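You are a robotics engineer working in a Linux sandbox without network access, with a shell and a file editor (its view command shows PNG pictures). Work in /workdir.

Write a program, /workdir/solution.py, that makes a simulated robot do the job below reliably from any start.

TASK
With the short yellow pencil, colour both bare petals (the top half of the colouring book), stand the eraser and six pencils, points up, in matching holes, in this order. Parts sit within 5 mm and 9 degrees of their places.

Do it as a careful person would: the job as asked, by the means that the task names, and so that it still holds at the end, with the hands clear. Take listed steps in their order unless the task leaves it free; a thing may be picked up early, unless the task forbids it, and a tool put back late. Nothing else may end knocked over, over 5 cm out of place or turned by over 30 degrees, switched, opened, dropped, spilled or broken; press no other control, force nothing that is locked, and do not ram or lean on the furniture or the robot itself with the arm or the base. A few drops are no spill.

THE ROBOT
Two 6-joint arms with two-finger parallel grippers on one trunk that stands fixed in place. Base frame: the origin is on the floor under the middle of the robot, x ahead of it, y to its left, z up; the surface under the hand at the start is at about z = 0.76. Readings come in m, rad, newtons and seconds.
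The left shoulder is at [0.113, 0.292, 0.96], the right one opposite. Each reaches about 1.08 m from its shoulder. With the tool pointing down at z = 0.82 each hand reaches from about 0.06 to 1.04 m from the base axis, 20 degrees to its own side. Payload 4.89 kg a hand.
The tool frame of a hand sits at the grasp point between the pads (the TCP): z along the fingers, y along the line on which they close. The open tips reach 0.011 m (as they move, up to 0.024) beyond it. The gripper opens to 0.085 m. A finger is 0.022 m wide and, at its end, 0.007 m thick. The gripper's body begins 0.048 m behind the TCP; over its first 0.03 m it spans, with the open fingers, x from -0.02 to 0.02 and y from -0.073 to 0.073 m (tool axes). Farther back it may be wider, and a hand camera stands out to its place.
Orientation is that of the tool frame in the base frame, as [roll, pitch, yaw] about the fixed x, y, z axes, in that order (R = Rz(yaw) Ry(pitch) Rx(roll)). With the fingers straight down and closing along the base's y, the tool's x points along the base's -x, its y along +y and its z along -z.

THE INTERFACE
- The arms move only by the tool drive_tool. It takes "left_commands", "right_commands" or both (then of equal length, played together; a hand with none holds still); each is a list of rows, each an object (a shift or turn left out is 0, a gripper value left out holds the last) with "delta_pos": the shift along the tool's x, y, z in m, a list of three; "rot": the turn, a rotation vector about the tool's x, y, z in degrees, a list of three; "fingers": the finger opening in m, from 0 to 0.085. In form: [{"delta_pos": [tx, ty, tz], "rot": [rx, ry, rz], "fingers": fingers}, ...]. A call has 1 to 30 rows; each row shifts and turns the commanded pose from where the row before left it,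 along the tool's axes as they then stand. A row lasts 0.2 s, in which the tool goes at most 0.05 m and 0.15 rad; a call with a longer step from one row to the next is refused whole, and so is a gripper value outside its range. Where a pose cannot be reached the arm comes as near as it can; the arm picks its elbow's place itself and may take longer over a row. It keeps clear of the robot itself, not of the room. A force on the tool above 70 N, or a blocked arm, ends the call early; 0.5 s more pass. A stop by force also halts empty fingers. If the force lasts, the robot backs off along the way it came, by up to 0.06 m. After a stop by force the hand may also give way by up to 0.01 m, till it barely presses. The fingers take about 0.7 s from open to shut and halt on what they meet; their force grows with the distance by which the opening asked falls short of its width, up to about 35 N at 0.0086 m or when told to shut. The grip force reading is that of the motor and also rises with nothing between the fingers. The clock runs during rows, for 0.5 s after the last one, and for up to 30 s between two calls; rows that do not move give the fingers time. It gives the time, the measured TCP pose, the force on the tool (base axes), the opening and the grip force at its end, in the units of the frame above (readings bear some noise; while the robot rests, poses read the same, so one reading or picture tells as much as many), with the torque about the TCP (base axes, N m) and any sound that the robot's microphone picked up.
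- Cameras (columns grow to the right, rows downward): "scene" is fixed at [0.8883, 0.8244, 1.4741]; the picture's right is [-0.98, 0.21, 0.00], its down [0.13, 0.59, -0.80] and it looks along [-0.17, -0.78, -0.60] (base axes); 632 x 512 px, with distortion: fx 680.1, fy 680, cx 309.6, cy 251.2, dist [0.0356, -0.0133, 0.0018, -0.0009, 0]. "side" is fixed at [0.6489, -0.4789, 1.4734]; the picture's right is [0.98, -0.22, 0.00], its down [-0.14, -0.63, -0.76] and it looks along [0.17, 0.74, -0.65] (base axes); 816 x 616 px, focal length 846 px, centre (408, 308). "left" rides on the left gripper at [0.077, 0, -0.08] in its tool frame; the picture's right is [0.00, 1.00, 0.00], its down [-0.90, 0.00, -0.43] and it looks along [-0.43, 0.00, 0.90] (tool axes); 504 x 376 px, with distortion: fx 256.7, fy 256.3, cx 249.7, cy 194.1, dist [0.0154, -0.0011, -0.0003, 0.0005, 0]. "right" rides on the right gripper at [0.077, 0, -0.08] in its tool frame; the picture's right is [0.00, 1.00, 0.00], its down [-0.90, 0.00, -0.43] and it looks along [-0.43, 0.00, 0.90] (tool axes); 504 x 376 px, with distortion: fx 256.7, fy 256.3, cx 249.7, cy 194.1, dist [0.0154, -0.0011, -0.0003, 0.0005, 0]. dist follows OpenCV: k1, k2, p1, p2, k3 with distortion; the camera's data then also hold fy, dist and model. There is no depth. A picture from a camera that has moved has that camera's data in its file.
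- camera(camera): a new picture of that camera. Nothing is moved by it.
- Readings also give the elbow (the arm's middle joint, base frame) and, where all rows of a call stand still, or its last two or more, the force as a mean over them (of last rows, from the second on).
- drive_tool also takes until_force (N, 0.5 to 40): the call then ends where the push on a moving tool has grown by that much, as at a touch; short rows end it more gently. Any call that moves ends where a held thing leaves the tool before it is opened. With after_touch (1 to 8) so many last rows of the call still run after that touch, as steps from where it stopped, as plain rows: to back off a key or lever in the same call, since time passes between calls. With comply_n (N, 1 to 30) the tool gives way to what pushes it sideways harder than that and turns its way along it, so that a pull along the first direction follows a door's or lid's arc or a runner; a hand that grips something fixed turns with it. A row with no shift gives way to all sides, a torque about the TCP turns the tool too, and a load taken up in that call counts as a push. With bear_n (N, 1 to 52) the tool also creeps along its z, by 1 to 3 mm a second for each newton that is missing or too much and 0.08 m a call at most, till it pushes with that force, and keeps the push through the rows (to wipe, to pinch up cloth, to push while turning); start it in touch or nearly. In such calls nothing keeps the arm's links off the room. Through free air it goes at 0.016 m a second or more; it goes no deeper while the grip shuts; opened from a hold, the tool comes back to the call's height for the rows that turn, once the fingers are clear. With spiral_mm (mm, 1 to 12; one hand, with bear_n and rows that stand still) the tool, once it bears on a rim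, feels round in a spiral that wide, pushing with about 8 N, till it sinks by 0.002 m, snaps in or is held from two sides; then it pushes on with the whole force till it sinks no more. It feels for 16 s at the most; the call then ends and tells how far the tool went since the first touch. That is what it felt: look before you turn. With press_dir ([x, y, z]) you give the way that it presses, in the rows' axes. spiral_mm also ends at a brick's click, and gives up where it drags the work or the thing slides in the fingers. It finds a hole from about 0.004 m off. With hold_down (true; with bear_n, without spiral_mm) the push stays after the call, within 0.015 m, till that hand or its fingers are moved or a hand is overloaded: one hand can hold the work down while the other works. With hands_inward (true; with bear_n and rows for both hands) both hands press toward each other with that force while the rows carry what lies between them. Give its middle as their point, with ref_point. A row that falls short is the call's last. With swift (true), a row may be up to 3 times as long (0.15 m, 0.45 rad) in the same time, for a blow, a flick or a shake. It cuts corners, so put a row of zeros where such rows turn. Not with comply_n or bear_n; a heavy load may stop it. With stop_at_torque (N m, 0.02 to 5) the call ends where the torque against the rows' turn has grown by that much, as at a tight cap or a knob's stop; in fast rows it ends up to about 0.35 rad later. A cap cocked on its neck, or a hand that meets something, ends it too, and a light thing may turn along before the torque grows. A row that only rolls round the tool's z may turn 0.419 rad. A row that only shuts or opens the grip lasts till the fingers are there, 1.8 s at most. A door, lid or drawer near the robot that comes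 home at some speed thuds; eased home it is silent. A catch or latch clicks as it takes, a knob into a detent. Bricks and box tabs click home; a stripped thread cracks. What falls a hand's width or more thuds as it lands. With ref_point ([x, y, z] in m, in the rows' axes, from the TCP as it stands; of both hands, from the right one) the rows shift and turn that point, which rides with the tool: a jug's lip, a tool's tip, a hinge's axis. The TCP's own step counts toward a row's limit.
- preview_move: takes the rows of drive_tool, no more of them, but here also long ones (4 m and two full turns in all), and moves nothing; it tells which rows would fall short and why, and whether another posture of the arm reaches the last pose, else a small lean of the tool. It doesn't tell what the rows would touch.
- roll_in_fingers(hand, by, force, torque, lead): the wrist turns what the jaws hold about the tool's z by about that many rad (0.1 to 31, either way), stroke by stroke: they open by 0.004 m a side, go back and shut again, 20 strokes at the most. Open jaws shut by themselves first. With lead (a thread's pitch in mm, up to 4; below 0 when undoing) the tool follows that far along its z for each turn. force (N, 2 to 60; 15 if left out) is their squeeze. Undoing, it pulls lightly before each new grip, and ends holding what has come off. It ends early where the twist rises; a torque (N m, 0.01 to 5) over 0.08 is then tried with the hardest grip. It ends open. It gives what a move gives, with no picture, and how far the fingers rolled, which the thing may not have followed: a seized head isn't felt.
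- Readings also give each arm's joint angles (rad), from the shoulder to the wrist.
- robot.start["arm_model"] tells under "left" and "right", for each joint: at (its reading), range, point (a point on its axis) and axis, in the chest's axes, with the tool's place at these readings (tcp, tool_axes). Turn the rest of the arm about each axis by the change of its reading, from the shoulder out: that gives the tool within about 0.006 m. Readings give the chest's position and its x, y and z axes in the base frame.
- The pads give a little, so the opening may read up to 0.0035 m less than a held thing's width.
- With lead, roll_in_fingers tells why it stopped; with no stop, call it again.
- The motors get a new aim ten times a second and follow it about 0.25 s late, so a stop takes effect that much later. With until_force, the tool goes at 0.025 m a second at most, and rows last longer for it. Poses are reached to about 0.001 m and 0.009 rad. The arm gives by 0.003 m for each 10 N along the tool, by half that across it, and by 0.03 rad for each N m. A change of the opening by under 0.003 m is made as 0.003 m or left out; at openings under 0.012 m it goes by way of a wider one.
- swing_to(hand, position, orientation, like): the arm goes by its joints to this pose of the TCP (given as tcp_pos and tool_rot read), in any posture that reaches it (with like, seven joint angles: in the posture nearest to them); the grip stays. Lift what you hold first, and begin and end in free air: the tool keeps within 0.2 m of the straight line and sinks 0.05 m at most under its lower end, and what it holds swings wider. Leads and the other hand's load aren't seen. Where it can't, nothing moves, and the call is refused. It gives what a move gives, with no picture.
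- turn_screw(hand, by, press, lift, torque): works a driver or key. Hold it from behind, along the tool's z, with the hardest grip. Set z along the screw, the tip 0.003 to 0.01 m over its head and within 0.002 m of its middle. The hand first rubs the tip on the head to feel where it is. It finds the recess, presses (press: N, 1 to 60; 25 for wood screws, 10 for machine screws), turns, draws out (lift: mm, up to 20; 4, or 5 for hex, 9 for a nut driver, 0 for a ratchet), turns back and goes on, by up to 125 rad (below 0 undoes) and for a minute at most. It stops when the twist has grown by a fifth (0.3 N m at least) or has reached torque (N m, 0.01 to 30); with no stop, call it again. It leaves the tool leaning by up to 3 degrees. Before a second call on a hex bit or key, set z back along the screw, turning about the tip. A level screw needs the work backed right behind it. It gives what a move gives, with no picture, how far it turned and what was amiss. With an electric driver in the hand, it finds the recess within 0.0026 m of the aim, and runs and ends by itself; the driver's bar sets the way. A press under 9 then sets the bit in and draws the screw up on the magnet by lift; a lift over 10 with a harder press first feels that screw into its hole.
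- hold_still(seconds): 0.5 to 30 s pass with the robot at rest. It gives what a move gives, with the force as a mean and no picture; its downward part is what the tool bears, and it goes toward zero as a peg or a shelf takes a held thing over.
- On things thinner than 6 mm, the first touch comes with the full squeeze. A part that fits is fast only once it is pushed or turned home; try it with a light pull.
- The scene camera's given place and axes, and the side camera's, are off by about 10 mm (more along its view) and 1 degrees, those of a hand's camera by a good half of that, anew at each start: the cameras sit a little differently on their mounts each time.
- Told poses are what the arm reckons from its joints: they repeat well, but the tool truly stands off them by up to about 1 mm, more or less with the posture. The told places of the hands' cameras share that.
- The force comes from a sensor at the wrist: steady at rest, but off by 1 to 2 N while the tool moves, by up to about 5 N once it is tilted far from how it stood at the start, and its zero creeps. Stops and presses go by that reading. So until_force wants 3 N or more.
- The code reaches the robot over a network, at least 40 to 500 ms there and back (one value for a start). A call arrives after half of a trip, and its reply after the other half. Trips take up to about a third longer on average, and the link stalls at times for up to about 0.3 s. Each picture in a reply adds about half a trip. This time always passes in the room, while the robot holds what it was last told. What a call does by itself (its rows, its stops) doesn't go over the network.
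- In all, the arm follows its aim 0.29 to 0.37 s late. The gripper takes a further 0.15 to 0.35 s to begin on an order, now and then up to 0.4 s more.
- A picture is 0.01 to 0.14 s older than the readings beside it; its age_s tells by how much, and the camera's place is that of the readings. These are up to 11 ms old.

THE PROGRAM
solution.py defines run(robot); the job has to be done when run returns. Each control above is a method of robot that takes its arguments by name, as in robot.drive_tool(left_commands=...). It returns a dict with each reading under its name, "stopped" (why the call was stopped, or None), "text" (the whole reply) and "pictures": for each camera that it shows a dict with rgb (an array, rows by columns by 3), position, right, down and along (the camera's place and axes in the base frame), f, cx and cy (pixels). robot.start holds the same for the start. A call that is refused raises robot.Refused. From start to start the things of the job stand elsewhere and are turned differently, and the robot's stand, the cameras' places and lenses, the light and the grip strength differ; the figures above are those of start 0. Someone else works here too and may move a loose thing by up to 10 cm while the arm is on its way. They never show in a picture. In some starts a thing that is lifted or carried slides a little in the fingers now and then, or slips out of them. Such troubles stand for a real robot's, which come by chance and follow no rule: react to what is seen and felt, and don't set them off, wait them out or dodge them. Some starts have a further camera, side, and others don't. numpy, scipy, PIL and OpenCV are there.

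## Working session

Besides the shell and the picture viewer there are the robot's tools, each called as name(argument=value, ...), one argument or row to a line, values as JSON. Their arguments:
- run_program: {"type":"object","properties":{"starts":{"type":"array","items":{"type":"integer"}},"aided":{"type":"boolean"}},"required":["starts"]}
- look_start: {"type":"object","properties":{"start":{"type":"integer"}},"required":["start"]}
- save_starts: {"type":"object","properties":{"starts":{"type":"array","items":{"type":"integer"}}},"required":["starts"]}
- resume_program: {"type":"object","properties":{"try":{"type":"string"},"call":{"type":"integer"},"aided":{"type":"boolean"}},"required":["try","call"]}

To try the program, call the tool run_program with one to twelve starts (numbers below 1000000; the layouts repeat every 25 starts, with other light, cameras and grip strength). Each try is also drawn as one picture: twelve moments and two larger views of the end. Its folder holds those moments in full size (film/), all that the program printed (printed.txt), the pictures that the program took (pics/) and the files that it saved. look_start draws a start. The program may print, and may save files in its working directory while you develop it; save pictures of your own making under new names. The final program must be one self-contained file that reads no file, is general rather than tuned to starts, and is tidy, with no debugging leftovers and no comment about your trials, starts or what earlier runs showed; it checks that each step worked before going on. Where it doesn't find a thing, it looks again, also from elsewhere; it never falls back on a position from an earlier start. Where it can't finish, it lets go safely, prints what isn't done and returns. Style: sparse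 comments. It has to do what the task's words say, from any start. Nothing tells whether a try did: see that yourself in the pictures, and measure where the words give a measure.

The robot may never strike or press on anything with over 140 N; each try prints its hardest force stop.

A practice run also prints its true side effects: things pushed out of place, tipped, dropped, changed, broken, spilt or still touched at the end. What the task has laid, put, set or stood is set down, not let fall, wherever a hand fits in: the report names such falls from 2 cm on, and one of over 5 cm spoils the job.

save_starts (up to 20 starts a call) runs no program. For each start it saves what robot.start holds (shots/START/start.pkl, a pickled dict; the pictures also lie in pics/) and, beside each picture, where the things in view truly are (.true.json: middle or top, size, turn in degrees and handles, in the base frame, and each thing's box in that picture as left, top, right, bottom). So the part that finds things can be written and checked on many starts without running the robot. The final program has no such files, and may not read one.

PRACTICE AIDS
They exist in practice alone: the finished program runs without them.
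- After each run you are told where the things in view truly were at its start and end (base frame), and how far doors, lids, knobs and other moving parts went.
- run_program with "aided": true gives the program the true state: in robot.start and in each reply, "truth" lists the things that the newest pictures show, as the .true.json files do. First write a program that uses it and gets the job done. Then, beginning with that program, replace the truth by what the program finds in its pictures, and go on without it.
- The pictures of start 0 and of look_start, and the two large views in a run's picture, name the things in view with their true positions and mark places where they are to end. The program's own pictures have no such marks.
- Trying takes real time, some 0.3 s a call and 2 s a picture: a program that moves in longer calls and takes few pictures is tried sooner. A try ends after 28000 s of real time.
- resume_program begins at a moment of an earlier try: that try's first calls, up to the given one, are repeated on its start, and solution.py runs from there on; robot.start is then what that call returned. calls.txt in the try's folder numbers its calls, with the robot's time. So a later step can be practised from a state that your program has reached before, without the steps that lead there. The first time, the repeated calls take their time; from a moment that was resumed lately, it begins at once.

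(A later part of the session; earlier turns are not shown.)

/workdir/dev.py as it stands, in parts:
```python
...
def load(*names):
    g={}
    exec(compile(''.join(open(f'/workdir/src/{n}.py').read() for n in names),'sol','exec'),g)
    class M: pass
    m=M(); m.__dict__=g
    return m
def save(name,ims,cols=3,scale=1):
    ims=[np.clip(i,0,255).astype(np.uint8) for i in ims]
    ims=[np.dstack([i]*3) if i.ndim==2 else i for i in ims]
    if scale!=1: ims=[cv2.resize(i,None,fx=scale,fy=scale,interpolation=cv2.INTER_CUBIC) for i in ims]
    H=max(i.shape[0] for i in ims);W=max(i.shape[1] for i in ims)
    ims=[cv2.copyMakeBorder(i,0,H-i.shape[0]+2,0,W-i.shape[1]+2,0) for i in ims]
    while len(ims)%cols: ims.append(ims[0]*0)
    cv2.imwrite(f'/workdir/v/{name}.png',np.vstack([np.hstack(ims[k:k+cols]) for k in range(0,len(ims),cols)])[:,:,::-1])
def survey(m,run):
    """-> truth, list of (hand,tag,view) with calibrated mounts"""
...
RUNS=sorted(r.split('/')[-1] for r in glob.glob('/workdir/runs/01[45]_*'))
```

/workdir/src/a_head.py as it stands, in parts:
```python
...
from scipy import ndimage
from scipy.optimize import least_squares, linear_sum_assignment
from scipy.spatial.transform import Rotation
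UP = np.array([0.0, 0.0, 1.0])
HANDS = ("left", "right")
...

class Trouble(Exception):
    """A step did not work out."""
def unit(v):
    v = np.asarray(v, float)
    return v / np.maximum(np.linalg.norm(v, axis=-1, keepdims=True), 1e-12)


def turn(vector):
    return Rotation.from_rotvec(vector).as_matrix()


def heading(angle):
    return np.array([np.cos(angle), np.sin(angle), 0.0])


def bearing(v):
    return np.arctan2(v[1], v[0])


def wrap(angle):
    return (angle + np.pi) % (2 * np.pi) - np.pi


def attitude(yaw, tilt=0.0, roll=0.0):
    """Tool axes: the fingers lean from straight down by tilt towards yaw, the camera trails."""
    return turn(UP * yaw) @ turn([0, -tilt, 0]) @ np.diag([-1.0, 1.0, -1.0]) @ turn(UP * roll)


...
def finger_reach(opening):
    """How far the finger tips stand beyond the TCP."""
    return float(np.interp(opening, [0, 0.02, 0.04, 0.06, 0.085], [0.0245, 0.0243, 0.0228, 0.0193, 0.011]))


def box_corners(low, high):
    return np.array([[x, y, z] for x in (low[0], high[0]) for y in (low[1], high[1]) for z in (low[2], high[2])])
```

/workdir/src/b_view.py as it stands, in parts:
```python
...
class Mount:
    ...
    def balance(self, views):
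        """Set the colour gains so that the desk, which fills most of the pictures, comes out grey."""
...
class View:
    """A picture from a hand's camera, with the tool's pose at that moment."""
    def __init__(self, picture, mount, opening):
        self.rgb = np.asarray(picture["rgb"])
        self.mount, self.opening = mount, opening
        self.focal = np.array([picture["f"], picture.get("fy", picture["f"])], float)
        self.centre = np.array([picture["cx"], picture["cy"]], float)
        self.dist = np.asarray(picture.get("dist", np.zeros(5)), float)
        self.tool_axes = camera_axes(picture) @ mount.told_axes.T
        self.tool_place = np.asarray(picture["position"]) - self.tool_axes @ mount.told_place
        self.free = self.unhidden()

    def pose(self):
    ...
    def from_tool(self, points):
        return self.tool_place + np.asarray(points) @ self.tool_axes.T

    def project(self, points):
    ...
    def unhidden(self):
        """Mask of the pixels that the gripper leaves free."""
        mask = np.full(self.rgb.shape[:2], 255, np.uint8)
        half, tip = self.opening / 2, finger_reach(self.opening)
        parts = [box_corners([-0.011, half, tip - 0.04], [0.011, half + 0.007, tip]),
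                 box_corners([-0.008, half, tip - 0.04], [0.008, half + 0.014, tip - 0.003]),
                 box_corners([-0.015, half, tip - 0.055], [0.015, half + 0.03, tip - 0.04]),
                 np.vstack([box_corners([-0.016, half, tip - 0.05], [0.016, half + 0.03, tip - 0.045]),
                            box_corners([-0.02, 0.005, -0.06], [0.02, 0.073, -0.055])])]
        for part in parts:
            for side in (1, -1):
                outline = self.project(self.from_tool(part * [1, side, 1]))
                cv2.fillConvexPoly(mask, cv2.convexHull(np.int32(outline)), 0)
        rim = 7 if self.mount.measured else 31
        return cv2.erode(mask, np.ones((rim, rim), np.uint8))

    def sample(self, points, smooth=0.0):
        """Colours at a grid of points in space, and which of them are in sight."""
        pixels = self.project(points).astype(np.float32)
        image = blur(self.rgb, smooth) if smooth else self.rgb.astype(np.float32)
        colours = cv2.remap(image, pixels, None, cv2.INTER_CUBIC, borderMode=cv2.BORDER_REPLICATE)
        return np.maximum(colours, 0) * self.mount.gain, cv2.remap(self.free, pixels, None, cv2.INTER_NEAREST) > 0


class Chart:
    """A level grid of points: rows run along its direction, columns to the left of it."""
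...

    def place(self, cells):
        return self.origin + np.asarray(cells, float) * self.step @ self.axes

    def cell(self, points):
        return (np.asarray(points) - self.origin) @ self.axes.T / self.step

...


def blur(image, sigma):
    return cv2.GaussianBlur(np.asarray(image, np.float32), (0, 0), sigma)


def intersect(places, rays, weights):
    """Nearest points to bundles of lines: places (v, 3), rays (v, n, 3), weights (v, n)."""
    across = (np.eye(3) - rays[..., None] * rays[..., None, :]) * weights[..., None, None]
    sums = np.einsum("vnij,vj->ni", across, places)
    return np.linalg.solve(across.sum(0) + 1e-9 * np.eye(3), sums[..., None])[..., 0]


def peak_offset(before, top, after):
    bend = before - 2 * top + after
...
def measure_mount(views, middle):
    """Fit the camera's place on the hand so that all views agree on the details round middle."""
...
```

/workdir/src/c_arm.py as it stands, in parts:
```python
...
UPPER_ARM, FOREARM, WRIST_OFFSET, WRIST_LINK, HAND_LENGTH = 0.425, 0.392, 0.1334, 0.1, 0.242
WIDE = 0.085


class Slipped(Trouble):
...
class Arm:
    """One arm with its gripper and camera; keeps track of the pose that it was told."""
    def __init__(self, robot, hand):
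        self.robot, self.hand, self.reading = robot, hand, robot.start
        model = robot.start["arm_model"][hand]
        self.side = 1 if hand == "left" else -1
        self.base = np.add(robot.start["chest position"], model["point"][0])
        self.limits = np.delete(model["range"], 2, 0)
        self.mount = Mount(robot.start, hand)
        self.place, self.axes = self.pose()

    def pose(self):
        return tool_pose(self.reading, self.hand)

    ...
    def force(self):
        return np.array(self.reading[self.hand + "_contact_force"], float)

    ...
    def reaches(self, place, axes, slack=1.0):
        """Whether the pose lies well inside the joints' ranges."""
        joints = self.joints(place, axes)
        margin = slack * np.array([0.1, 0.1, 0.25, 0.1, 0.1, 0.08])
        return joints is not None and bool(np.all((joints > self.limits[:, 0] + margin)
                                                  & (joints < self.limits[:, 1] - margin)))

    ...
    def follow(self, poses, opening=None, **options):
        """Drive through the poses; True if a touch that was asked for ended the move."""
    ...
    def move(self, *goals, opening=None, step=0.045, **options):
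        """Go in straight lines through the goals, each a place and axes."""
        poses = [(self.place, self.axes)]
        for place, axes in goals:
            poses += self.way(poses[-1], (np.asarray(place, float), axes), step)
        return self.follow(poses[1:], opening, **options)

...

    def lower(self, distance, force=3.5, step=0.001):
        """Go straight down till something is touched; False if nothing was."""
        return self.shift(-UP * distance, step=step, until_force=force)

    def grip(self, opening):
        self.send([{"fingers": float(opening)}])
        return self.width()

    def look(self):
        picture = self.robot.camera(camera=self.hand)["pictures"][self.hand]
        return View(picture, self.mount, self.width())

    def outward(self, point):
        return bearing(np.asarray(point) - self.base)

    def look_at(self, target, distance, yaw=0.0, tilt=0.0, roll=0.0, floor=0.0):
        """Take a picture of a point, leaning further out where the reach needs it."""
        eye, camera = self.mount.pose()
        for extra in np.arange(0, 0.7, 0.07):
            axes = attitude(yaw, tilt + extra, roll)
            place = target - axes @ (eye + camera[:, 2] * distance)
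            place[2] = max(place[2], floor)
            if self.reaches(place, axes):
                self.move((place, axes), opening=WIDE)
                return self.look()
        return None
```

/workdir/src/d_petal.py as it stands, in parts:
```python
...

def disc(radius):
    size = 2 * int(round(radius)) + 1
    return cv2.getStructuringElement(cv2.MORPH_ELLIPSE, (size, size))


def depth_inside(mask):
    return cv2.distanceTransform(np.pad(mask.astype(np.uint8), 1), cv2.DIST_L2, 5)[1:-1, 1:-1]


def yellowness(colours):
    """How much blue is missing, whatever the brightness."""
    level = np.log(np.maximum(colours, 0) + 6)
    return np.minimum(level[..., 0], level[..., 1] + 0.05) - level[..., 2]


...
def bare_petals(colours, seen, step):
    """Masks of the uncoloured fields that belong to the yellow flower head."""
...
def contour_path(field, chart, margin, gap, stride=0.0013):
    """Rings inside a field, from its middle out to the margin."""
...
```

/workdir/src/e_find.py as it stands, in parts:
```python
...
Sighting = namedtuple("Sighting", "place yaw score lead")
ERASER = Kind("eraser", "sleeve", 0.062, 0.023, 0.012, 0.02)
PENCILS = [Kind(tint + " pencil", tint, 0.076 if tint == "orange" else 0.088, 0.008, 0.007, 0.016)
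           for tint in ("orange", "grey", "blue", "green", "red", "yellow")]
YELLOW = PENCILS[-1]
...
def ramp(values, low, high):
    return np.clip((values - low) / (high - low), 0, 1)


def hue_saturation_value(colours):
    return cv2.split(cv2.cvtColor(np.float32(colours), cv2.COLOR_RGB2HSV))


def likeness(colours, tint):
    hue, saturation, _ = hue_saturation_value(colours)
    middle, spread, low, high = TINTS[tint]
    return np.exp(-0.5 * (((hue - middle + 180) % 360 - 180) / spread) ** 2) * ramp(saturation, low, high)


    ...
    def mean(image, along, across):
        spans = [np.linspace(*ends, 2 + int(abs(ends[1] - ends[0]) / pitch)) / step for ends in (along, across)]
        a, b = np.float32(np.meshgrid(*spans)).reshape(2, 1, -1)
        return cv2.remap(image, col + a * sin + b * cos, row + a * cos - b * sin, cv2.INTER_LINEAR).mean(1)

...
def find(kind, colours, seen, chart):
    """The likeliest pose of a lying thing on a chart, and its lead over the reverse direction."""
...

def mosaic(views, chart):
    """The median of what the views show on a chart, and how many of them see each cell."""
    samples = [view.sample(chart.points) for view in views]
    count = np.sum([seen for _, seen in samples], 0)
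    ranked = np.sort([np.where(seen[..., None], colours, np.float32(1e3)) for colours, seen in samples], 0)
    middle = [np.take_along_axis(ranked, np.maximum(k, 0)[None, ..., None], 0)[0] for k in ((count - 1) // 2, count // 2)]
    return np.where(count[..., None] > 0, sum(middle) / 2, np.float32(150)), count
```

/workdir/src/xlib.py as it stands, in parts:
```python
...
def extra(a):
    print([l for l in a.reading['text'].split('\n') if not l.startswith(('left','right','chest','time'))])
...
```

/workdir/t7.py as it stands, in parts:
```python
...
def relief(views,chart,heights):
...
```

```bash
cd /workdir; cat > src/f_holder.py <<'E'


# ---------------------------------------------------------------- the holder

class Holder:
    """A block with a slot and six ringed holes in a row; its pose is x, y, z and the row's direction."""

    HEIGHT, SIZE, DEPTH = 0.0385, (0.15, 0.048), 0.028
    STATIONS = np.r_[-0.0597, -0.0367 + 0.02 * np.arange(6)]
    RING, SLOT = 0.0079, (0.0072, 0.01225)

    def __init__(self, views, chart):
        colours, _ = mosaic(views, chart)
        shade = blur(np.log(colours.min(-1) + 10), 0.001 / chart.step)
        spots = blur(shade, 0.009 / chart.step) - blur(shade, 0.004 / chart.step)
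        cells = np.argwhere((spots == cv2.dilate(spots, disc(0.006 / chart.step))) & (spots > 0.06))
        best = 0.12
        self.pose = self.order = None
        for angle in np.radians(np.arange(0, 360, 2)) if len(cells) else []:
            points, normals = self.rim([*(-self.STATIONS[3] * heading(angle)), angle])
            inner, outer = [chart.read(shade, chart.place(cells)[:, None] + points + normals * offset)
                            for offset in (-0.002, 0.002)]
            scores = np.clip(outer - inner, -0.2, 0.25).mean(1)
            if scores.max() > best:
                best = scores.max()
                self.pose = np.r_[chart.place(cells[scores.argmax()]) - self.STATIONS[3] * heading(angle), angle]
        if self.pose is None:
            raise Trouble("the holder is not in sight")

    def rim(self, pose):
        """Points on the edges of the slot and the rings, and the directions out of them."""
        circle = np.exp(2j * np.pi * np.arange(16) / 16)
        sides = np.repeat([1, -1, 1j, -1j], 5)
        across = np.tile(np.linspace(-0.7, 0.7, 5), 4) * np.where(sides.real, 1j, 1) + sides
        slot = self.STATIONS[0] + across.real * self.SLOT[0] + 1j * across.imag * self.SLOT[1]
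        flat = np.r_[slot, (self.STATIONS[1:, None] + self.RING * circle).ravel()], np.r_[sides, np.tile(circle, 6)]
        points, normals = [np.c_[v.real, v.imag, 0 * v.real] @ turn(UP * pose[3]).T for v in flat]
        return points + pose[:3], normals

    def refine(self, views):
        """Fit the pose to the edges in the views; gives the share of the edges that agree."""
        free = np.array([1, 1, len(views) > 1, 1])
        for reach in (0.003, 0.002, 0.0012):
            points, normals = self.rim(self.pose)
            offsets = np.linspace(-reach, reach, 25)
            marks = []
            for view in views:
                colours, seen = view.sample(points[:, None] + normals[:, None] * offsets[:, None], 0.6)
                profile = colours.min(-1)
                slope = np.gradient(profile, offsets, axis=1) / (profile.max(1, keepdims=True) + 10)
                for k in np.flatnonzero(seen.all(1) & (slope.max(1) > 50) & (slope.argmax(1) % 24 > 0)):
                    edge, eye = points[k] + normals[k] * offsets[slope[k].argmax()], view.pose()[0]
                    marks.append([k, *edge, *((edge - eye) / (edge - eye)[2])])
            if len(marks) < 20:
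                return 0.0
            index, edges, rays = np.split(np.array(marks), [1, 4], 1)
            index, start = index[:, 0].astype(int), self.pose

            def misses(change):
                pose = start + change * free
                points, normals = self.rim(pose)
                return np.sum((edges + rays * (pose[2] - start[2]) - points[index]) * normals[index], 1)

            fit = least_squares(misses, np.zeros(4), loss="cauchy", f_scale=0.0003, x_scale=0.001, gtol=1e-14)
            self.pose = start + fit.x * free
        return np.sum(abs(fit.fun) < 0.0005) / (len(points) * len(views))

    def read_colours(self, views):
        """The things that belong in the slot and the holes, in the order of the row."""
        points, normals = self.rim(self.pose)
        bands = (points - 0.0015 * normals)[20:].reshape(6, 16, 3)
        colours = np.float32(np.median(np.concatenate([view.sample(bands)[0] for view in views], 1), 1)[:, None])
        pale = ramp(hue_saturation_value(colours)[1], 0.4, 0.15)
        fits = np.hstack([pale if kind.tint == "grey" else likeness(colours, kind.tint) for kind in PENCILS])
        holes, kinds = linear_sum_assignment(-fits)
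        if np.sort(fits[holes, kinds])[1] < 0.15:
            raise Trouble("the holes' colours are unclear")
        return [ERASER] + [PENCILS[k] for k in kinds]

    def mouth(self, kind):
        return self.pose[:3] + heading(self.pose[3]) * self.STATIONS[self.order.index(kind)]

    def facing(self, askew=0.0):
        """The direction from the robot's side across the row, turned towards the slot by askew."""
        way = np.sign(np.sin(self.pose[3]))
        return wrap(self.pose[3] - way * (np.pi / 2 + askew))
E
python - <<'E'
s=open('/workdir/src/b_view.py').read()
s=s.replace('''        return (np.asarray(points) - self.origin) @ self.axes.T / self.step
''','''        return (np.asarray(points) - self.origin) @ self.axes.T / self.step

    def read(self, image, points):
        """The image's values under the points."""
        cells = np.moveaxis(self.cell(np.atleast_2d(points)), -1, 0)
        return ndimage.map_coordinates(np.float32(image), cells, order=1, mode="nearest")
''')
open('/workdir/src/b_view.py','w').write(s)
s=open('/workdir/src/a_head.py').read()
s=s.replace("import least_squares","import least_squares, linear_sum_assignment").replace('HANDS = ("left", "right")','HANDS = ("left", "right")\nTABLE = 0.76')
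open('/workdir/src/a_head.py','w').write(s)
E
cat > t14.py <<'E'
from dev import *
import time
m=load('a_head','b_view','c_arm','d_petal','e_find','f_holder')
for run in RUNS:
    T,V,st=survey(m,run); B=np.array(T['top half of the colouring book']['centre']); H=np.array(T['pencil stand']['centre'])*[1,1,0]
    vs=[v for h,t,v in V if t in('scan',)]
    ch=m.Chart([B[0]-0.05,B[1]+0.18,0.7985],(0.6,0.8),0.0015)
    t0=time.time(); h=m.Holder(vs,ch); print(run,(h.pose-np.r_[H,np.pi/2])*1e3,end=' ')
    cl=[v for _,t,v in V if t=='holder']
    print('%.2f'%h.refine(cl),((h.pose-np.r_[H,np.pi/2])*1e3).round(2),''.join(k.tint[:3] for k in h.read_colours(cl)),'%.1f'%(time.time()-t0))
    p=h.pose.copy()
    for v in cl:
        h.pose=p+[0.001,-0.001,0,0.01]; print('    %.2f'%h.refine([v]),((h.pose-p)*1e3).round(2),end='')
    h.pose=p+[0.005,-0.006,0,0.01]; print('  off %.2f'%h.refine([v]))
E
python t14.py
```

```text
014_start1 [ -1.1152  -0.548  798.5    -34.9066] 0.74 [  0.07  -0.39 798.04  -2.31] sleoragreblugreredyel 0.5
    0.70 [ 0.07  0.04  0.   -0.78]    0.78 [0.02 0.09 0.   3.28]    0.63 [-0.32 -0.01  0.    3.35]  off 0.21
014_start10 [ -1.1152  -0.548  798.5    -34.9066] 0.70 [  0.12  -0.27 797.86  -2.57] sleoragreblugreredyel 0.4
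    0.72 [-0.13 -0.16  0.    3.37]    0.70 [-0.15  0.18  0.    1.29]    0.70 [ 0.11 -0.1   0.   -1.48]  off 0.28
014_start13 [ -1.1152  -0.548  798.5    -34.9066] 0.72 [ -0.93  -0.22 798.18  -2.5 ] sleoragreblugreredyel 0.4
    0.78 [ 0.06 -0.11  0.    1.71]    0.77 [-0.06  0.    0.    0.88]    0.70 [-0.45  0.12  0.    3.1 ]  off 0.21
014_start2 [ -1.1152  -0.548  798.5    -34.9066] 0.71 [  0.46   0.07 796.59  -3.01] sleoragreblugreredyel 0.4
    0.77 [ 0.11  0.06  0.   -1.99]    0.77 [-0.06 -0.02  0.    1.59]    0.71 [-0.06 -0.02  0.   -0.55]  off 0.26
014_start7 [ -2.5   -2.05 798.5    0.  ] 0.70 [ -0.32  -1.23 797.06  -1.63] sleoragreblugreredyel 0.4
    0.69 [-0.01 -0.02  0.    0.71]    0.71 [-0.15  0.09  0.    1.6 ]    0.68 [-0.02 -0.09  0.    1.02]  off 0.23
014_start8 [ -2.5   -2.05 798.5    0.  ] 0.68 [ -1.09  -1.52 797.93  -6.91] sleoragreblugreredyel 0.5
    0.73 [-0.13 -0.13  0.   -0.12]    0.70 [ 0.18 -0.04  0.    1.81]    0.66 [-0.07  0.07  0.    0.35]  off 0.29
```

```bash
cd /workdir; grep -v truth runs/011*/printed.txt | cut -c1-150 | sed -n 1,60p; cat > t15.py <<'E'
from dev import *
m=load('a_head','b_view','c_arm','d_petal','e_find','f_holder')
C=pickle.load(open(glob.glob('runs/011*/charts.pkl')[0],'rb'))
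P=m.bare_petals(C[0],np.ones(C[0].shape[:2],bool),0.0002)
ims=[]
for c in C:
    y=m.yellowness(c); print([np.percentile(y[m.depth_inside(p)>4],[5,25,50,75,95]).round(2) for p in P],np.percentile(y,[15,50,90]).round(2))
    ims.append(c[40:200,90:260])
for c in C: ims.append(m.yellowness(c)[40:200,90:260]*200)
save('a',ims,len(C),1.3)
E
python t15.py
```

```text
tip [ 0.04   -0.      0.0216]
t37  [0.8519 0.0536 0.7935] e [-0.5  0.3 -1.2] [-2. -1.  3.] F [0.4, 1.0, 0.0] w 0.0602 
t39 touch [0.8522 0.0536 0.7865] e [-0.2  0.3  0. ] [-2. -1.  3.] F [0.3, 0.9, 1.0] w 0.0602 stopped in row 5 (left hand): the force on the tool chang
t42 hold [0.853  0.0536 0.7862] e [ 0.6  0.3 -0.3] [-1. -1.  2.] F [-2.9, 1.9, 16.1] w 0.0579 
[]
before [([0.896, -0.032, 0.764], None), ([0.895, -0.014, 0.761], -90.0), ([0.987, 0.048, 0.792], -90.0)] left F [-0.4, 0.9, 14.8]
t50 touch [ 0.9479 -0.046   0.8078] e [-0.4 -0.2  0. ] [-0. -2. -0.] F [-1.1, -0.8, 2.0] w 0.008 stopped in row 6 (right hand): the force on the tool 
z 0.7649828475153339 15 f0 [-0.4 -1.4  1.7]
    [0.1 0.3 2.9] 0.008 0.8075 None
t54  [ 0.9473 -0.0456  0.8075] e [-0.  -0.2 -0.3] [ 1. -2. -1.] F [-0.3, -1.1, 4.6] w 0.008 
t55  [ 0.9473 -0.0457  0.8144] e [-0.  -0.3 -1.1] [-0. -2. -0.] F [-0.5, -0.9, 0.7] w 0.008 
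after [([0.896, -0.032, 0.764], None), ([0.895, -0.014, 0.761], -90.0), ([0.987, 0.048, 0.792], -90.0)] left F [-0.4, 0.8, 14.8]
t64 touch [ 0.9485 -0.0557  0.8078] e [-0.  -0.9  0. ] [4. 0. 4.] F [-0.7, -1.1, 2.4] w 0.008 stopped in row 5 (right hand): the force on the tool cha
z 0.7649828475153339 16 f0 [-0.5 -0.5  1.2]
    [-0.5 -0.5  2.8] 0.008 0.8077
    [-0.7  0.1  2.5] 0.008 0.8075
t70  [ 0.9483 -0.055   0.8152] e [ 1.  -0.2 -0.1] [4. 0. 4.] F [-1.0, -0.8, 1.3] w 0.008 
after [([0.896, -0.032, 0.764], None), ([0.895, -0.014, 0.761], -90.0), ([0.987, 0.048, 0.792], -90.0)] left F [-0.3, 0.9, 14.9]
t78 touch [ 0.9489 -0.0465  0.8077] e [ 0.6 -0.7  0. ] [0. 0. 4.] F [-0.5, -0.6, 1.6] w 0.008 stopped in row 6 (right hand): the force on the tool cha
z 0.7648828475153339 39 f0 [-1.2 -1.4  1.8]
    [-0.8 -0.7  3.3] 0.008 0.8076 None
    [ 0.1 -0.3  1.8] 0.008 0.8075 None
    [1.7 1.  2.5] 0.008 0.8078 None
t89  [ 0.9465 -0.0445  0.8078] e [0.6 0.3 0.1] [3. 0. 5.] F [0.5, -0.4, 4.3] w 0.008 
t90  [ 0.9468 -0.0452  0.8148] e [ 0.9 -0.4 -1. ] [-0.  0.  3.] F [-0.9, -1.0, 1.3] w 0.008 
after [([0.896, -0.031, 0.764], None), ([0.895, -0.014, 0.761], -90.0), ([0.987, 0.048, 0.792], -90.0)] left F [-0.2, 0.4, 14.5]
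t98 touch [ 0.949  -0.0559  0.8075] e [ 0.5 -1.1  0. ] [ 4. -3.  3.] F [-0.2, -1.0, 2.1] w 0.008 stopped in row 5 (right hand): the force on the tool 
z 0.7646828475153339 34 f0 [ 0.1 -1.3  1.8]
    [-0.3 -0.7  1.8] 0.008 0.8074
    [-0.9 -1.1  2.2] 0.008 0.8076
    [-0.8  1.6  1.7] 0.008 0.8078
t108  [ 0.947  -0.0553  0.8152] e [ 0.7 -0.5  0.2] [ 4. -3.  4.] F [0.1, -0.9, 1.5] w 0.008 
after [([0.896, -0.032, 0.764], None), ([0.895, -0.014, 0.761], -90.0), ([0.987, 0.048, 0.792], -90.0)] left F [0.2, 0.9, 14.7]
t116 touch [ 0.9491 -0.0467  0.8079] e [ 0.8 -0.9  0. ] [ 4. -3.  4.] F [-0.9, -0.7, 2.1] w 0.008 stopped in row 6 (right hand): the force on the tool
z 0.7650828475153338 39 f0 [-0.4 -1.2  1.1]
    [-1.3  0.3  3.7] 0.008 0.8075 None
    [-1.3 -0.9  3. ] 0.008 0.8071 None
    [-0.6  0.4  0.3] 0.0 0.8047 stopped in row 1 (right hand): the held thing left the tool; the commanded pose is now the measured one
t125  [ 0.9525 -0.0467  0.8047] e [ 6.6 -1.9 -3.2] [ 4. -4.  4.] F [-1.0, -0.8, 1.4] w 0.0 stopped in row 1 (right hand): the held thing left the tool
Traceback (most recent call last):
  File "solution.py", line 452, in run
    try: body(robot,L,R)
         ~~~~^^^^^^^^^^^
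  File "solution.py", line 494, in body
    R.shift(UP*0.008); show(R); view('after')
    ~~~~~~~^^^^^^^^^^
  File "solution.py", line 357, in shift
    return self.move((self.place + offset, self.axes), **options)
           ~~~~~~~~~^^^^^^^^^^^^^^^^^^^^^^^^^^^^^^^^^^^^^^^^^^^^^
  File "solution.py", line 354, in move
    return self.follow(poses[1:], opening, **options)
           ~~~~~~~~~~~^^^^^^^^^^^^^^^^^^^^^^^^^^^^^^^
  File "solution.py", line 346, in follow
    raise Trouble(stopped or "the arm fell short")
<run_path>.Trouble: the arm fell short
[array([0.09, 0.09, 0.1 , 0.11, 0.12]), array([0.09, 0.1 , 0.1 , 0.11, 0.12])] [0.07 0.15 0.63]
[array([0.09, 0.1 , 0.12, 0.23, 0.75]), array([0.09, 0.1 , 0.1 , 0.11, 0.12])] [0.08 0.16 0.63]
[array([0.09, 0.1 , 0.12, 0.22, 0.75]), array([0.1 , 0.14, 0.23, 0.48, 0.82])] [0.07 0.16 0.63]
[array([0.18, 0.52, 0.86, 1.  , 1.16]), array([0.1 , 0.14, 0.24, 0.49, 0.82])] [0.07 0.16 0.64]
[array([0.21, 0.53, 0.84, 1.01, 1.15]), array([0.19, 0.49, 0.71, 0.94, 1.2 ])] [0.07 0.16 0.65]
```

View /workdir/v/a.png

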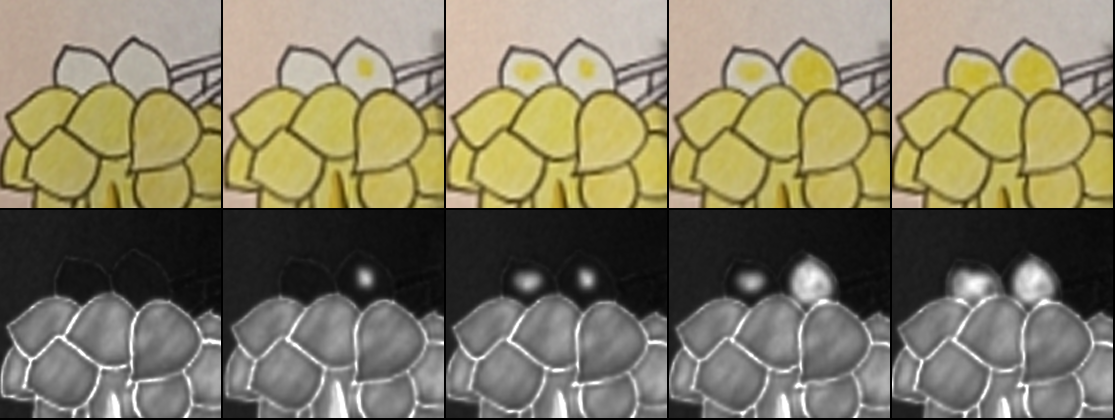

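```bash
cd /workdir; python - <<'E'
s=open('src/a_head.py').read()
s=s[:s.index('def box_corners')]+'''def lattice(low, high, pitch=1.0):
    """Points that fill a box."""
    spans = [np.linspace(a, b, min(2 + int((b - a) / pitch), 12)) for a, b in zip(low, high)]
    return np.stack(np.meshgrid(*spans), -1).reshape(-1, 3)


def finger_parts(opening, pitch=1.0):
    """Point sets in the tool frame whose hulls cover both fingers and their links."""
    half, tip = opening / 2, finger_reach(opening)
    knuckle = lattice([-0.016, half, tip - 0.05], [0.016, half + 0.028, tip - 0.045], pitch)
    root = knuckle * [1.25, 0.07 / (half + 0.028), 0] + [0, 0, -0.055]
    parts = [lattice([-0.011, half, tip - 0.04], [0.011, half + 0.007, tip], pitch),
             lattice([-0.008, half, tip - 0.04], [0.008, half + 0.014, tip - 0.003], pitch),
             lattice([-0.015, half, tip - 0.055], [0.015, half + 0.028, tip - 0.04], pitch),
             np.vstack([knuckle + t * (root - knuckle) for t in np.linspace(0, 1, 4)])]
    return [part * [1, side, 1] for part in parts for side in (1, -1)]
'''
open('src/a_head.py','w').write(s)
s=open('src/b_view.py').read()
a=s.index("        half, tip = self.opening / 2"); b=s.index("        rim = 7 if")
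s=s[:a]+'''        for part in finger_parts(self.opening) + [lattice([-0.02, -0.073, -0.07], [0.02, 0.073, -0.055])]:
            cv2.fillConvexPoly(mask, cv2.convexHull(np.int32(self.project(self.from_tool(part)))), 0)
'''+s[b:]
s=s.replace("        rim = 7 if self.mount.measured else 31\n        return cv2.erode(mask, np.ones((rim, rim), np.uint8))","        return mask")
s=s.replace("        self.free = self.unhidden()\n","        self.free = cv2.erode(self.unhidden(), disc(4 if mount.measured else 15))\n")
s=s.replace('''def blur(image, sigma):
    return cv2.GaussianBlur(np.asarray(image, np.float32), (0, 0), sigma)
''','''def blur(image, sigma):
    return cv2.GaussianBlur(np.asarray(image, np.float32), (0, 0), sigma)


def disc(radius):
    size = 2 * int(round(radius)) + 1
    return cv2.getStructuringElement(cv2.MORPH_ELLIPSE, (size, size))


def depth_inside(mask):
    return cv2.distanceTransform(np.pad(mask.astype(np.uint8), 1), cv2.DIST_L2, 5)[1:-1, 1:-1]
''')
open('src/b_view.py','w').write(s)
s=open('src/d_petal.py').read()
a=s.index("def disc("); b=s.index("def yellowness")
s=s[:a]+s[b:]
open('src/d_petal.py','w').write(s)

s=open('src/c_arm.py').read()
s=s.replace("WIDE = 0.085\n","WIDE = 0.085\nCRUISE = TABLE + 0.14\n")
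s=s.replace('''        self.place, self.axes = self.pose()

    def pose(self):''','''        self.place, self.axes = self.pose()
        self.load = None

    def pose(self):''')
s=s.replace('''    def lower(self,''','''    def rise(self):
        if self.place[2] < CRUISE - 0.005:
            self.move((np.r_[self.place[:2], CRUISE], self.axes))

    def travel(self, place, axes, opening=None):
        """Rise clear of the things on the desk, cross over and come down to the pose."""
        self.rise()
        above = [(np.r_[place[:2], CRUISE], axes)] if place[2] < CRUISE else []
        self.move(*above, (place, axes), opening=opening)

    def park(self):
        self.travel(np.array([0.43, self.side * 0.53, 1.0]), attitude(0))

    def lower(self,''')
s=s.replace("def lower(self, distance, force=3.5, step=0.001):","def lower(self, distance, force=3.5, step=0.0015):")
s=s.replace("roll=0.0, floor=0.0):","roll=0.0, floor=CRUISE - 0.01):")
s=s.replace("                self.move((place, axes), opening=WIDE)\n","                self.travel(place, axes, WIDE)\n")
s=s.replace('''    def look(self):''','''    def carried(self, point):
        """Where a point of the tool frame is now."""
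        place, axes = self.pose()
        return place + axes @ point

    def look(self):''')
open('src/c_arm.py','w').write(s)
E
cat > src/g_desk.py <<'E'


# ---------------------------------------------------------------- the desk

def largest_patch(mask):
    labels, count = ndimage.label(mask)
    return labels == 1 + np.bincount(labels.ravel())[1:].argmax() if count else mask


def cover_patch(colours, seen, step):
    """Mask of the book's magenta cover; empty where too little of it shows."""
    patch = np.uint8((blur(likeness(colours, "cover"), 0.002 / step) > 0.4) & seen)
    patch = largest_patch(cv2.morphologyEx(patch, cv2.MORPH_CLOSE, disc(0.006 / step)) > 0)
    return patch & (patch.sum() * step ** 2 > 0.006)


def agreement(views, points):
    """How well the views agree on sharp details, if these lay at the points."""
    total = energy = count = 0
    for view in views:
        colours, seen = view.sample(points, 0.8)
        level, seen = np.log(colours + 10), cv2.erode(np.uint8(seen), disc(2))
        detail = (level - blur(level, 1.5)) * seen[..., None]
        detail /= np.sqrt(blur((detail ** 2).sum(-1), 2) + 0.02 ** 2)[..., None]
        total, energy, count = total + detail, energy + (detail ** 2).sum(-1), count + np.float32(seen)
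    return blur(((total ** 2).sum(-1) - energy) / np.maximum(count * (count - 1), 12), 1.5)


def within(points, place, yaw, length, width):
    """Which points lie in an oblong."""
    offsets = points - place
    return (abs(offsets @ heading(yaw)) < length / 2) & (abs(offsets @ heading(yaw + np.pi / 2)) < width / 2)


class Desk:
    """A rough map of heights and bare stretches, with the places of the loose things."""

    SIZE = (0.72, 0.9)

    def __init__(self, views, middle, page):
        self.chart = chart = Chart([*middle[:2], TABLE], self.SIZE, 0.002)
        self.page, self.lying = page, {}
        levels = np.arange(0, 0.1, 0.004)
        scores = np.array([agreement(views, chart.points + UP * level) for level in levels])
        sure = cv2.morphologyEx(np.uint8(scores.max(0) > 0.25), cv2.MORPH_OPEN, disc(1))
        self.relief = ndimage.median_filter(np.float32(levels[scores.argmax(0)] * sure), 3)
        raised = cv2.morphologyEx(np.uint8(self.relief > 0.014), cv2.MORPH_CLOSE, disc(6))
        self.lids = cv2.dilate(cv2.morphologyEx(raised, cv2.MORPH_OPEN, disc(12)), disc(1))

        colours, count = mosaic(views, chart)
        _, saturation, value = hue_saturation_value(blur(colours, 1))
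        clutter = (scores[:5].max(0) > 0.15) | (saturation > 0.2) | (value < 50) | (count < 2)
        self.clutter = cv2.morphologyEx(np.uint8(clutter), cv2.MORPH_OPEN, disc(1)) > 0

        cover = cv2.morphologyEx(np.uint8(cover_patch(colours, count > 0, chart.step)), cv2.MORPH_OPEN, disc(2))
        if not cover.any():
            raise Trouble("the book is not in sight")
        corners = cv2.boxPoints(cv2.minAreaRect(cv2.findNonZero(cover)))
        self.book = cv2.fillConvexPoly(np.zeros(chart.shape, np.uint8), np.int32(np.round(corners)), 1)

    def floor(self, place):
        """The height of what a thing at this place lies on."""
        return TABLE + (self.page - TABLE) * float(self.chart.read(self.book, place)[0])

    def covered(self, points, apart_from=None, margin=0.0):
        """The heights of the loose things over the points."""
        heights = np.zeros(points.shape[:-1], np.float32)
        for kind, thing in self.lying.items():
            if kind is not apart_from:
                under = within(points, thing.place, thing.yaw, kind.length + 2 * margin, kind.width + 2 * margin)
                heights[under] = thing.place[2] + kind.thickness / 2 - TABLE
        return heights

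    def spot(self, kind, colours, seen, chart):
        """Find a loose thing, passing over the other things and the pictures on lids; True if it is there."""
        free = (self.chart.read(self.lids, chart.points) == 0) & (self.covered(chart.points, kind, 0.002) == 0)
        thing = find(kind, colours, seen & free, chart)
        if thing.score < 0.35:
            return False
        place = np.r_[thing.place[:2], self.floor(thing.place) + kind.thickness / 2]
        self.lying[kind] = thing._replace(place=place)
        self.relief[(self.covered(self.chart.points, None, 0.01) > 0) & (self.relief < 0.017)] = 0
        return True

    def build(self, place, yaw, size, top):
        """Enter a block in the map of heights."""
        under = within(self.chart.points, place, yaw, *size)
        self.relief[under] = np.maximum(self.relief[under], top - TABLE)

    def obstacles(self, apart_from):
        """Maps of the heights that a hand must clear, each widened further."""
        heights = np.max([self.relief * (self.relief > 0.01), self.book * np.float32(self.page - TABLE),
                          self.covered(self.chart.points, apart_from)], 0)
        return [cv2.dilate(heights, disc(radius)) for radius in (0, 1, 2, 4, 8)]

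    def crowding(self, obstacles, points):
        """How deep the points reach into the obstacles or near them."""
        depths = [(self.chart.read(heights, points) + TABLE - np.maximum(points[:, 2], TABLE)).max()
                  for heights in obstacles]
        return float(np.clip(np.array(depths) / 0.006, 0, 1) @ [4, 3, 2, 1, 0.5])

    def bare_spot(self, usable, apart_from=None):
        """The usable place with the most bare desk round it."""
        taken = self.clutter | (self.covered(self.chart.points, apart_from, 0.005) > 0)
        room = depth_inside(~taken)[::5, ::5].ravel() * self.chart.step
        places = self.chart.points[::5, ::5].reshape(-1, 3)
        for k in np.argsort(-room):
            if room[k] > 0.05 and usable(places[k]):
                return places[k]
        raise Trouble("no bare spot to work on")
E
cat > src/h_colour.py <<'E'


class Colouring:
    """Fills the bare petals with the pencil in a hand, and checks the marks between the strokes."""

    LEAN, LOOK_LEAN = np.radians(42), np.radians(20)
    PRESS, MARK, MARGIN = 2.0, 0.0007, 0.0007

    def __init__(self, arm, flower):
        self.arm, self.middle = arm, flower
        self.chart = Chart(flower, (0.07, 0.07), 0.0002)
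        self.yaw = arm.outward(flower) - np.radians(15)
        self.petals = self.outlines = self.paper = self.tip = None

    def pose(self, point, lean=LEAN):
        axes = attitude(self.yaw, lean)
        return point - axes @ self.tip, axes

    def look(self):
        """How far each cell of the chart is yellow, from 0 to 1."""
        above = self.middle + UP * 0.022
        self.arm.move(self.pose(above), self.pose(above, self.LOOK_LEAN))
        view = self.arm.look()
        colours, seen = view.sample(self.chart.points)
        if self.petals is None:
            petals = bare_petals(colours, seen, self.chart.step)
            if len(petals) < 2:
                raise Trouble("the bare petals are not in sight")
            self.petals, self.outlines = petals, self.ink(colours)
            self.paper = np.median(yellowness(colours)[depth_inside(petals[0]) > 5])
            self.middle = self.chart.points[petals[0] | petals[1]].mean(0)
        else:
            self.follow_page(colours)
            colours, seen = view.sample(self.chart.points)
        return ramp(blur(yellowness(colours), 1), self.paper + 0.1, self.paper + 0.6)

    @staticmethod
    def ink(colours):
        level = np.log(colours[..., 0] + 10)
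        return blur(level, 1.5) - blur(level, 6)

    def follow_page(self, colours):
        """Shift the chart along with the printed lines."""
        rim = 70
        score = cv2.matchTemplate(self.ink(colours), self.outlines[rim:-rim, rim:-rim], cv2.TM_CCOEFF_NORMED)
        if score.max() < 0.4:
            raise Trouble("the flower is not where it was")
        shift = self.chart.place(np.subtract(np.unravel_index(score.argmax(), score.shape), rim)) - self.chart.origin
        self.chart.shift(shift)
        self.middle = self.middle + shift

    def draw(self, path):
        """Set the point down by touch and follow the path under a light push."""
        arm = self.arm
        arm.move(self.pose(path[0] + UP * 0.009))
        arm.send([{}] * 2)
        rest = arm.force()[2]
        if not arm.lower(0.018, force=3, step=0.0008):
            raise Trouble("the point did not meet the page")
        level = (arm.place + arm.axes @ self.tip)[2]
        if abs(level - path[0, 2]) > 0.005:
            raise Trouble("the pencil has shifted in the fingers")
        self.tip = self.tip + arm.axes.T @ UP * (path[0, 2] - level)
        depth = 0.0004
        for part in np.array_split(path, 1 + len(path) // 12):
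            arm.follow([self.pose(point - UP * depth) for point in part])
            depth += np.clip(0.0002 * (self.PRESS + rest - arm.force()[2]), -0.0004, 0.0003)
        arm.shift(UP * 0.009)

    def correct_tip(self, path, before, after):
        """Compare the new marks with the path that was meant."""
        reach = 22
        stroke = np.zeros(self.chart.shape, np.uint8)
        corners = np.int32(np.round(self.chart.cell(path)))[:, ::-1]
        cv2.polylines(stroke, [corners], False, 1, int(round(2 * self.MARK / self.chart.step)))
        gain = np.float32((before < 0.3) * (3 * np.clip(after - before, 0, 0.67) - 1))
        score = cv2.matchTemplate(gain, blur(stroke, 2)[reach:-reach, reach:-reach], cv2.TM_CCORR)
        shifts = np.moveaxis(np.indices(score.shape), 0, -1) - reach
        score = score - 0.1 * (shifts ** 2).sum(-1)
        if score.max() > 0:
            miss = self.chart.place(shifts.reshape(-1, 2)[score.argmax()]) - self.chart.origin
            self.tip = self.tip + attitude(self.yaw, self.LEAN).T @ miss
            return True
        return False

    def gaps(self, petal, painted):
        """The cells of a petal that are still white, and their share of it."""
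        inner = depth_inside(petal) * self.chart.step > self.MARGIN
        bare = inner & (painted < 0.5)
        return bare, bare.sum() / inner.sum()

    def fill(self, tip):
        self.tip = tip
        self.arm.travel(*self.pose(self.middle + UP * 0.04))
        painted, aimed = self.look(), False
        for _ in range(14):
            petal = max(self.petals, key=lambda petal: self.gaps(petal, painted)[1])
            bare, share = self.gaps(petal, painted)
            if share < 0.03:
                break
            if share > 0.4:
                margin = self.MARGIN if aimed else depth_inside(petal).max() * self.chart.step - 0.0014
                path = contour_path(petal, self.chart, margin, 0.0007)
            else:
                path = tour(self.chart.points[::3, ::3][cv2.dilate(np.uint8(bare), disc(1))[::3, ::3] > 0])
            self.draw(path)
            before, painted = painted, self.look()
            if share > 0.4:
                aimed = self.correct_tip(path, before, painted)
        if max(self.gaps(petal, painted)[1] for petal in self.petals) > 0.1:
            raise Trouble("the petals still show white")
E
cat >> src/d_petal.py <<'E'


def tour(points, stride=0.0013):
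    """A path in short strides through all the points, always on to the nearest."""
    left, path = list(points[1:]), [points[0]]
    while left:
        goal = left.pop(int(np.linalg.norm(np.array(left) - path[-1], axis=1).argmin()))
        path += list(np.linspace(path[-1], goal, 2 + int(np.linalg.norm(goal - path[-1]) / stride))[1:])
    return np.array(path)
E
python - <<'E'
s=open('/workdir/src/b_view.py').read()
s=s.replace('''    def place(self, cells):''','''    def shift(self, offset):
        self.origin, self.points = self.origin + offset, self.points + offset

    def place(self, cells):''')
open('/workdir/src/b_view.py','w').write(s)
s=open('/workdir/src/e_find.py').read()
s=s.replace('''def mosaic(''','''def silhouette(view, kind, foot, axis):
    """How sharply a thing stands out along a line, and how far along the line it seems to begin."""
    sight = unit(foot - view.pose()[0])
    across = unit(np.cross(axis, sight))
    front = foot + unit(np.cross(axis, across) * -np.sign(np.cross(axis, across) @ sight)) * 0.003
    along, sideways = np.arange(-0.024, 0.036, 0.0004), np.arange(-60, 61) * 0.0004
    colours, _ = view.sample(front + along[:, None, None] * axis + sideways[:, None] * across, 0.6)
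    level = cv2.blur(np.log(colours + 10), (7, 3))
    reach = int((kind.width / 2 + 0.0035) / 0.0004)
    columns = 60 + np.arange(-12, 13)
    steps = [level[:, columns] - level[:, columns + way * reach] for way in (1, -1)]
    contrast = np.minimum(*[np.linalg.norm(step, axis=-1) for step in steps]) * (np.sum(steps[0] * steps[1], -1) > 0)
    shaft = np.median(contrast[along > 0.014], 0)
    profile = contrast[:, shaft > 0.8 * shaft.max() - 1e-9].mean(1)
    excess = np.minimum(profile, shaft.max()) - 0.45 * np.median(profile[along > 0.014])
    return float(shaft.max()), float(along[np.cumsum(excess).argmin()])


def mosaic(''')
open('/workdir/src/e_find.py','w').write(s)
E
cat > src/i_job.py <<'E'


# ---------------------------------------------------------------- the job

Grasp = namedtuple("Grasp", "offset spin tilt")
Load = namedtuple("Load", "kind butt axis")

SLANT = np.radians(45)
LEVER = 0.03
GRASPS = [Grasp(offset, spin, np.radians(tilt)) for offset in (0, -0.01, 0.01, -0.02, 0.02, -0.03)
          for spin in (0, np.pi) for tilt in (0, -20, 20, -35, 35)]

# distance, and yaw, tilt and roll in degrees, of the views round the book
ORBIT = ((0.26, 0, 0, 0), (0.26, 25, 20, -50), (0.26, 0, 25, -105), (0.25, 0, 30, 0), (0.26, -25, 20, 50),
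         (0.26, 0, 25, 105))
# aims of the views over the desk, from the book
SWEEP = {"right": ((-0.08, 0.08), (-0.21, 0.03), (-0.21, -0.13), (-0.06, -0.08)),
         "left": ((-0.07, 0.08), (0.03, 0.15), (0.05, 0.24), (0.03, 0.33), (-0.08, 0.2), (-0.09, 0.34),
                  (-0.1, 0.48), (-0.22, 0.56), (-0.23, 0.42), (-0.23, 0.28), (-0.22, 0.14))}


def gap_for(kind):
    """The opening with which the fingers go down beside a thing."""
    return 0.036 if kind is ERASER else 0.016


def grasp_pose(kind, thing, grasp):
    """The tool's pose with the lowest edge of the pads on the ground beside the thing."""
    axes = attitude(thing.yaw + grasp.spin, grasp.tilt)
    point = thing.place + heading(thing.yaw) * grasp.offset - UP * kind.thickness / 2
    return point - axes @ [0.011 * np.sign(grasp.tilt), 0, finger_reach(gap_for(kind))], axes


def hand_points(opening):
    body = lattice([-0.022, -0.073, -0.09], [0.022, 0.073, -0.055], 0.008)
    camera = lattice([0.064, -0.025, -0.118], [0.105, 0.025, -0.079], 0.008)
    return np.vstack(finger_parts(opening, 0.005) + [body, camera])


def staging_yaw(arm, kind, place):
    return arm.outward(place) + np.radians(45 if kind is ERASER else -10)


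class Job:
    def __init__(self, robot):
        self.robot = robot
        self.left, self.right = self.arms = [Arm(robot, hand) for hand in HANDS]
        self.book = self.desk = self.holder = self.stage = self.colouring = None
        self.coloured, self.stood, self.failed = False, [], []

    def attempt(self, tries, step, *args):
        for _ in range(tries):
            try:
                step(*args)
                return True
            except (Trouble, self.robot.Refused) as trouble:
                print(f"{step.__name__}: {trouble}")
                self.recover()
        return False

    def recover(self):
        """Put down whatever is held and bring the hands up."""
        for arm in self.arms:
            for action in (Arm.rise, self.unload, Arm.rise):
                try:
                    action(arm)
                except (Trouble, self.robot.Refused) as trouble:
                    print(f"{arm.hand} hand: {trouble}")

    def unload(self, arm):
        if arm.load and arm.width() > 0.003:
            spot = self.stage if arm is self.left else self.shared_spot()
            self.lay(self.use(arm), spot, staging_yaw(arm, arm.load.kind, spot))
        arm.load = None

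    def use(self, arm):
        """Take the other arm out of this one's way."""
        other = self.right if arm is self.left else self.left
        if other.side * other.place[1] < 0.5 or other.place[2] < 0.98:
            other.park()
        return arm

    # looking

    def find_book(self):
        chart = Chart([0.75, 0, TABLE], (0.9, 1.2), 0.003)

        def views():
            for arm in (self.right, self.left):
                yield View(self.robot.start["pictures"][arm.hand], arm.mount, WIDE)
            for arm, y in ((self.right, -0.15), (self.right, -0.4), (self.left, 0.15)):
                self.use(arm).travel(np.array([0.55, y, 1.06]), attitude(0), WIDE)
                yield arm.look()

        for view in views():
            view.mount.balance([view])
            cover = cover_patch(*view.sample(chart.points), chart.step)
            if cover.any():
                return chart.points[cover].mean(0)
        raise Trouble("the book is not in sight")

    def sweep(self, arm):
        aims = [self.book + [x, y, 0] for x, y in SWEEP[arm.hand]]
        return [view for aim in aims if (view := self.use(arm).look_at(aim, 0.3, np.radians(-10)))]

    def survey(self):
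        """Measure both cameras on the book's print, then map the desk and find everything."""
        self.book = self.find_book()
        views = []
        for arm in (self.right, self.left):
            own = []
            for distance, *angles in ORBIT:
                yaw, tilt, roll = np.radians(angles) * [-arm.side, 1, -arm.side]
                view = self.use(arm).look_at(self.book, distance, arm.outward(self.book) + yaw, tilt, roll)
                own += [view] if view else []
                if view and not views and len(own) == 1:
                    chart = Chart(self.book, (0.4, 0.4), 0.003)
                    cover = cover_patch(*view.sample(chart.points), chart.step)
                    self.book = chart.points[cover].mean(0) if cover.any() else self.book
            own += self.sweep(arm)
            arm.mount.balance(own)
            miss, details = measure_mount(own, self.book)
            if miss > 0.6:
                raise Trouble("the camera's pictures do not agree")
            arm.page = float(np.median(details[:, 2]))
            views += own
        middle = self.book + [-0.08, 0.23, 0]
        self.holder = Holder(views, Chart([*middle[:2], TABLE + Holder.HEIGHT], Desk.SIZE, 0.0015))
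        views += self.measure_holder()
        self.desk = Desk(views, middle, (self.left.page + self.right.page) / 2)
        self.desk.build(self.holder.pose[:3], self.holder.pose[3], Holder.SIZE, self.holder.pose[2])
        self.take_stock(views, [ERASER] + sorted(PENCILS, key=lambda kind: kind.tint == "grey"))
        self.stage = self.desk.bare_spot(self.can_upend)
        self.colouring = Colouring(self.right, self.find_flower(views))

    def measure_holder(self):
        holder, views = self.holder, []
        for distance, yaw, tilt in ((0.19, 10, 8), (0.18, -30, 10), (0.17, -5, 30)):
            view = self.use(self.left).look_at(holder.pose[:3], distance, holder.facing() + np.radians(yaw),
                                               np.radians(tilt))
            views += [view] if view else []
        if holder.refine(views) < 0.35:
            raise Trouble("the holder's holes are unclear")
        holder.order = holder.order or holder.read_colours(views)
        return views

    def take_stock(self, views, kinds):
        chart = Chart(self.desk.chart.points.mean((0, 1)) + UP * 0.0045, Desk.SIZE, 0.00125)
        colours, count = mosaic(views, chart)
        return all([self.desk.spot(kind, colours, count > 0, chart) for kind in kinds])

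    def find_flower(self, views):
        chart = Chart([*self.book[:2], self.right.page], (0.26, 0.26), 0.001)
        colours, count = mosaic(views, chart)
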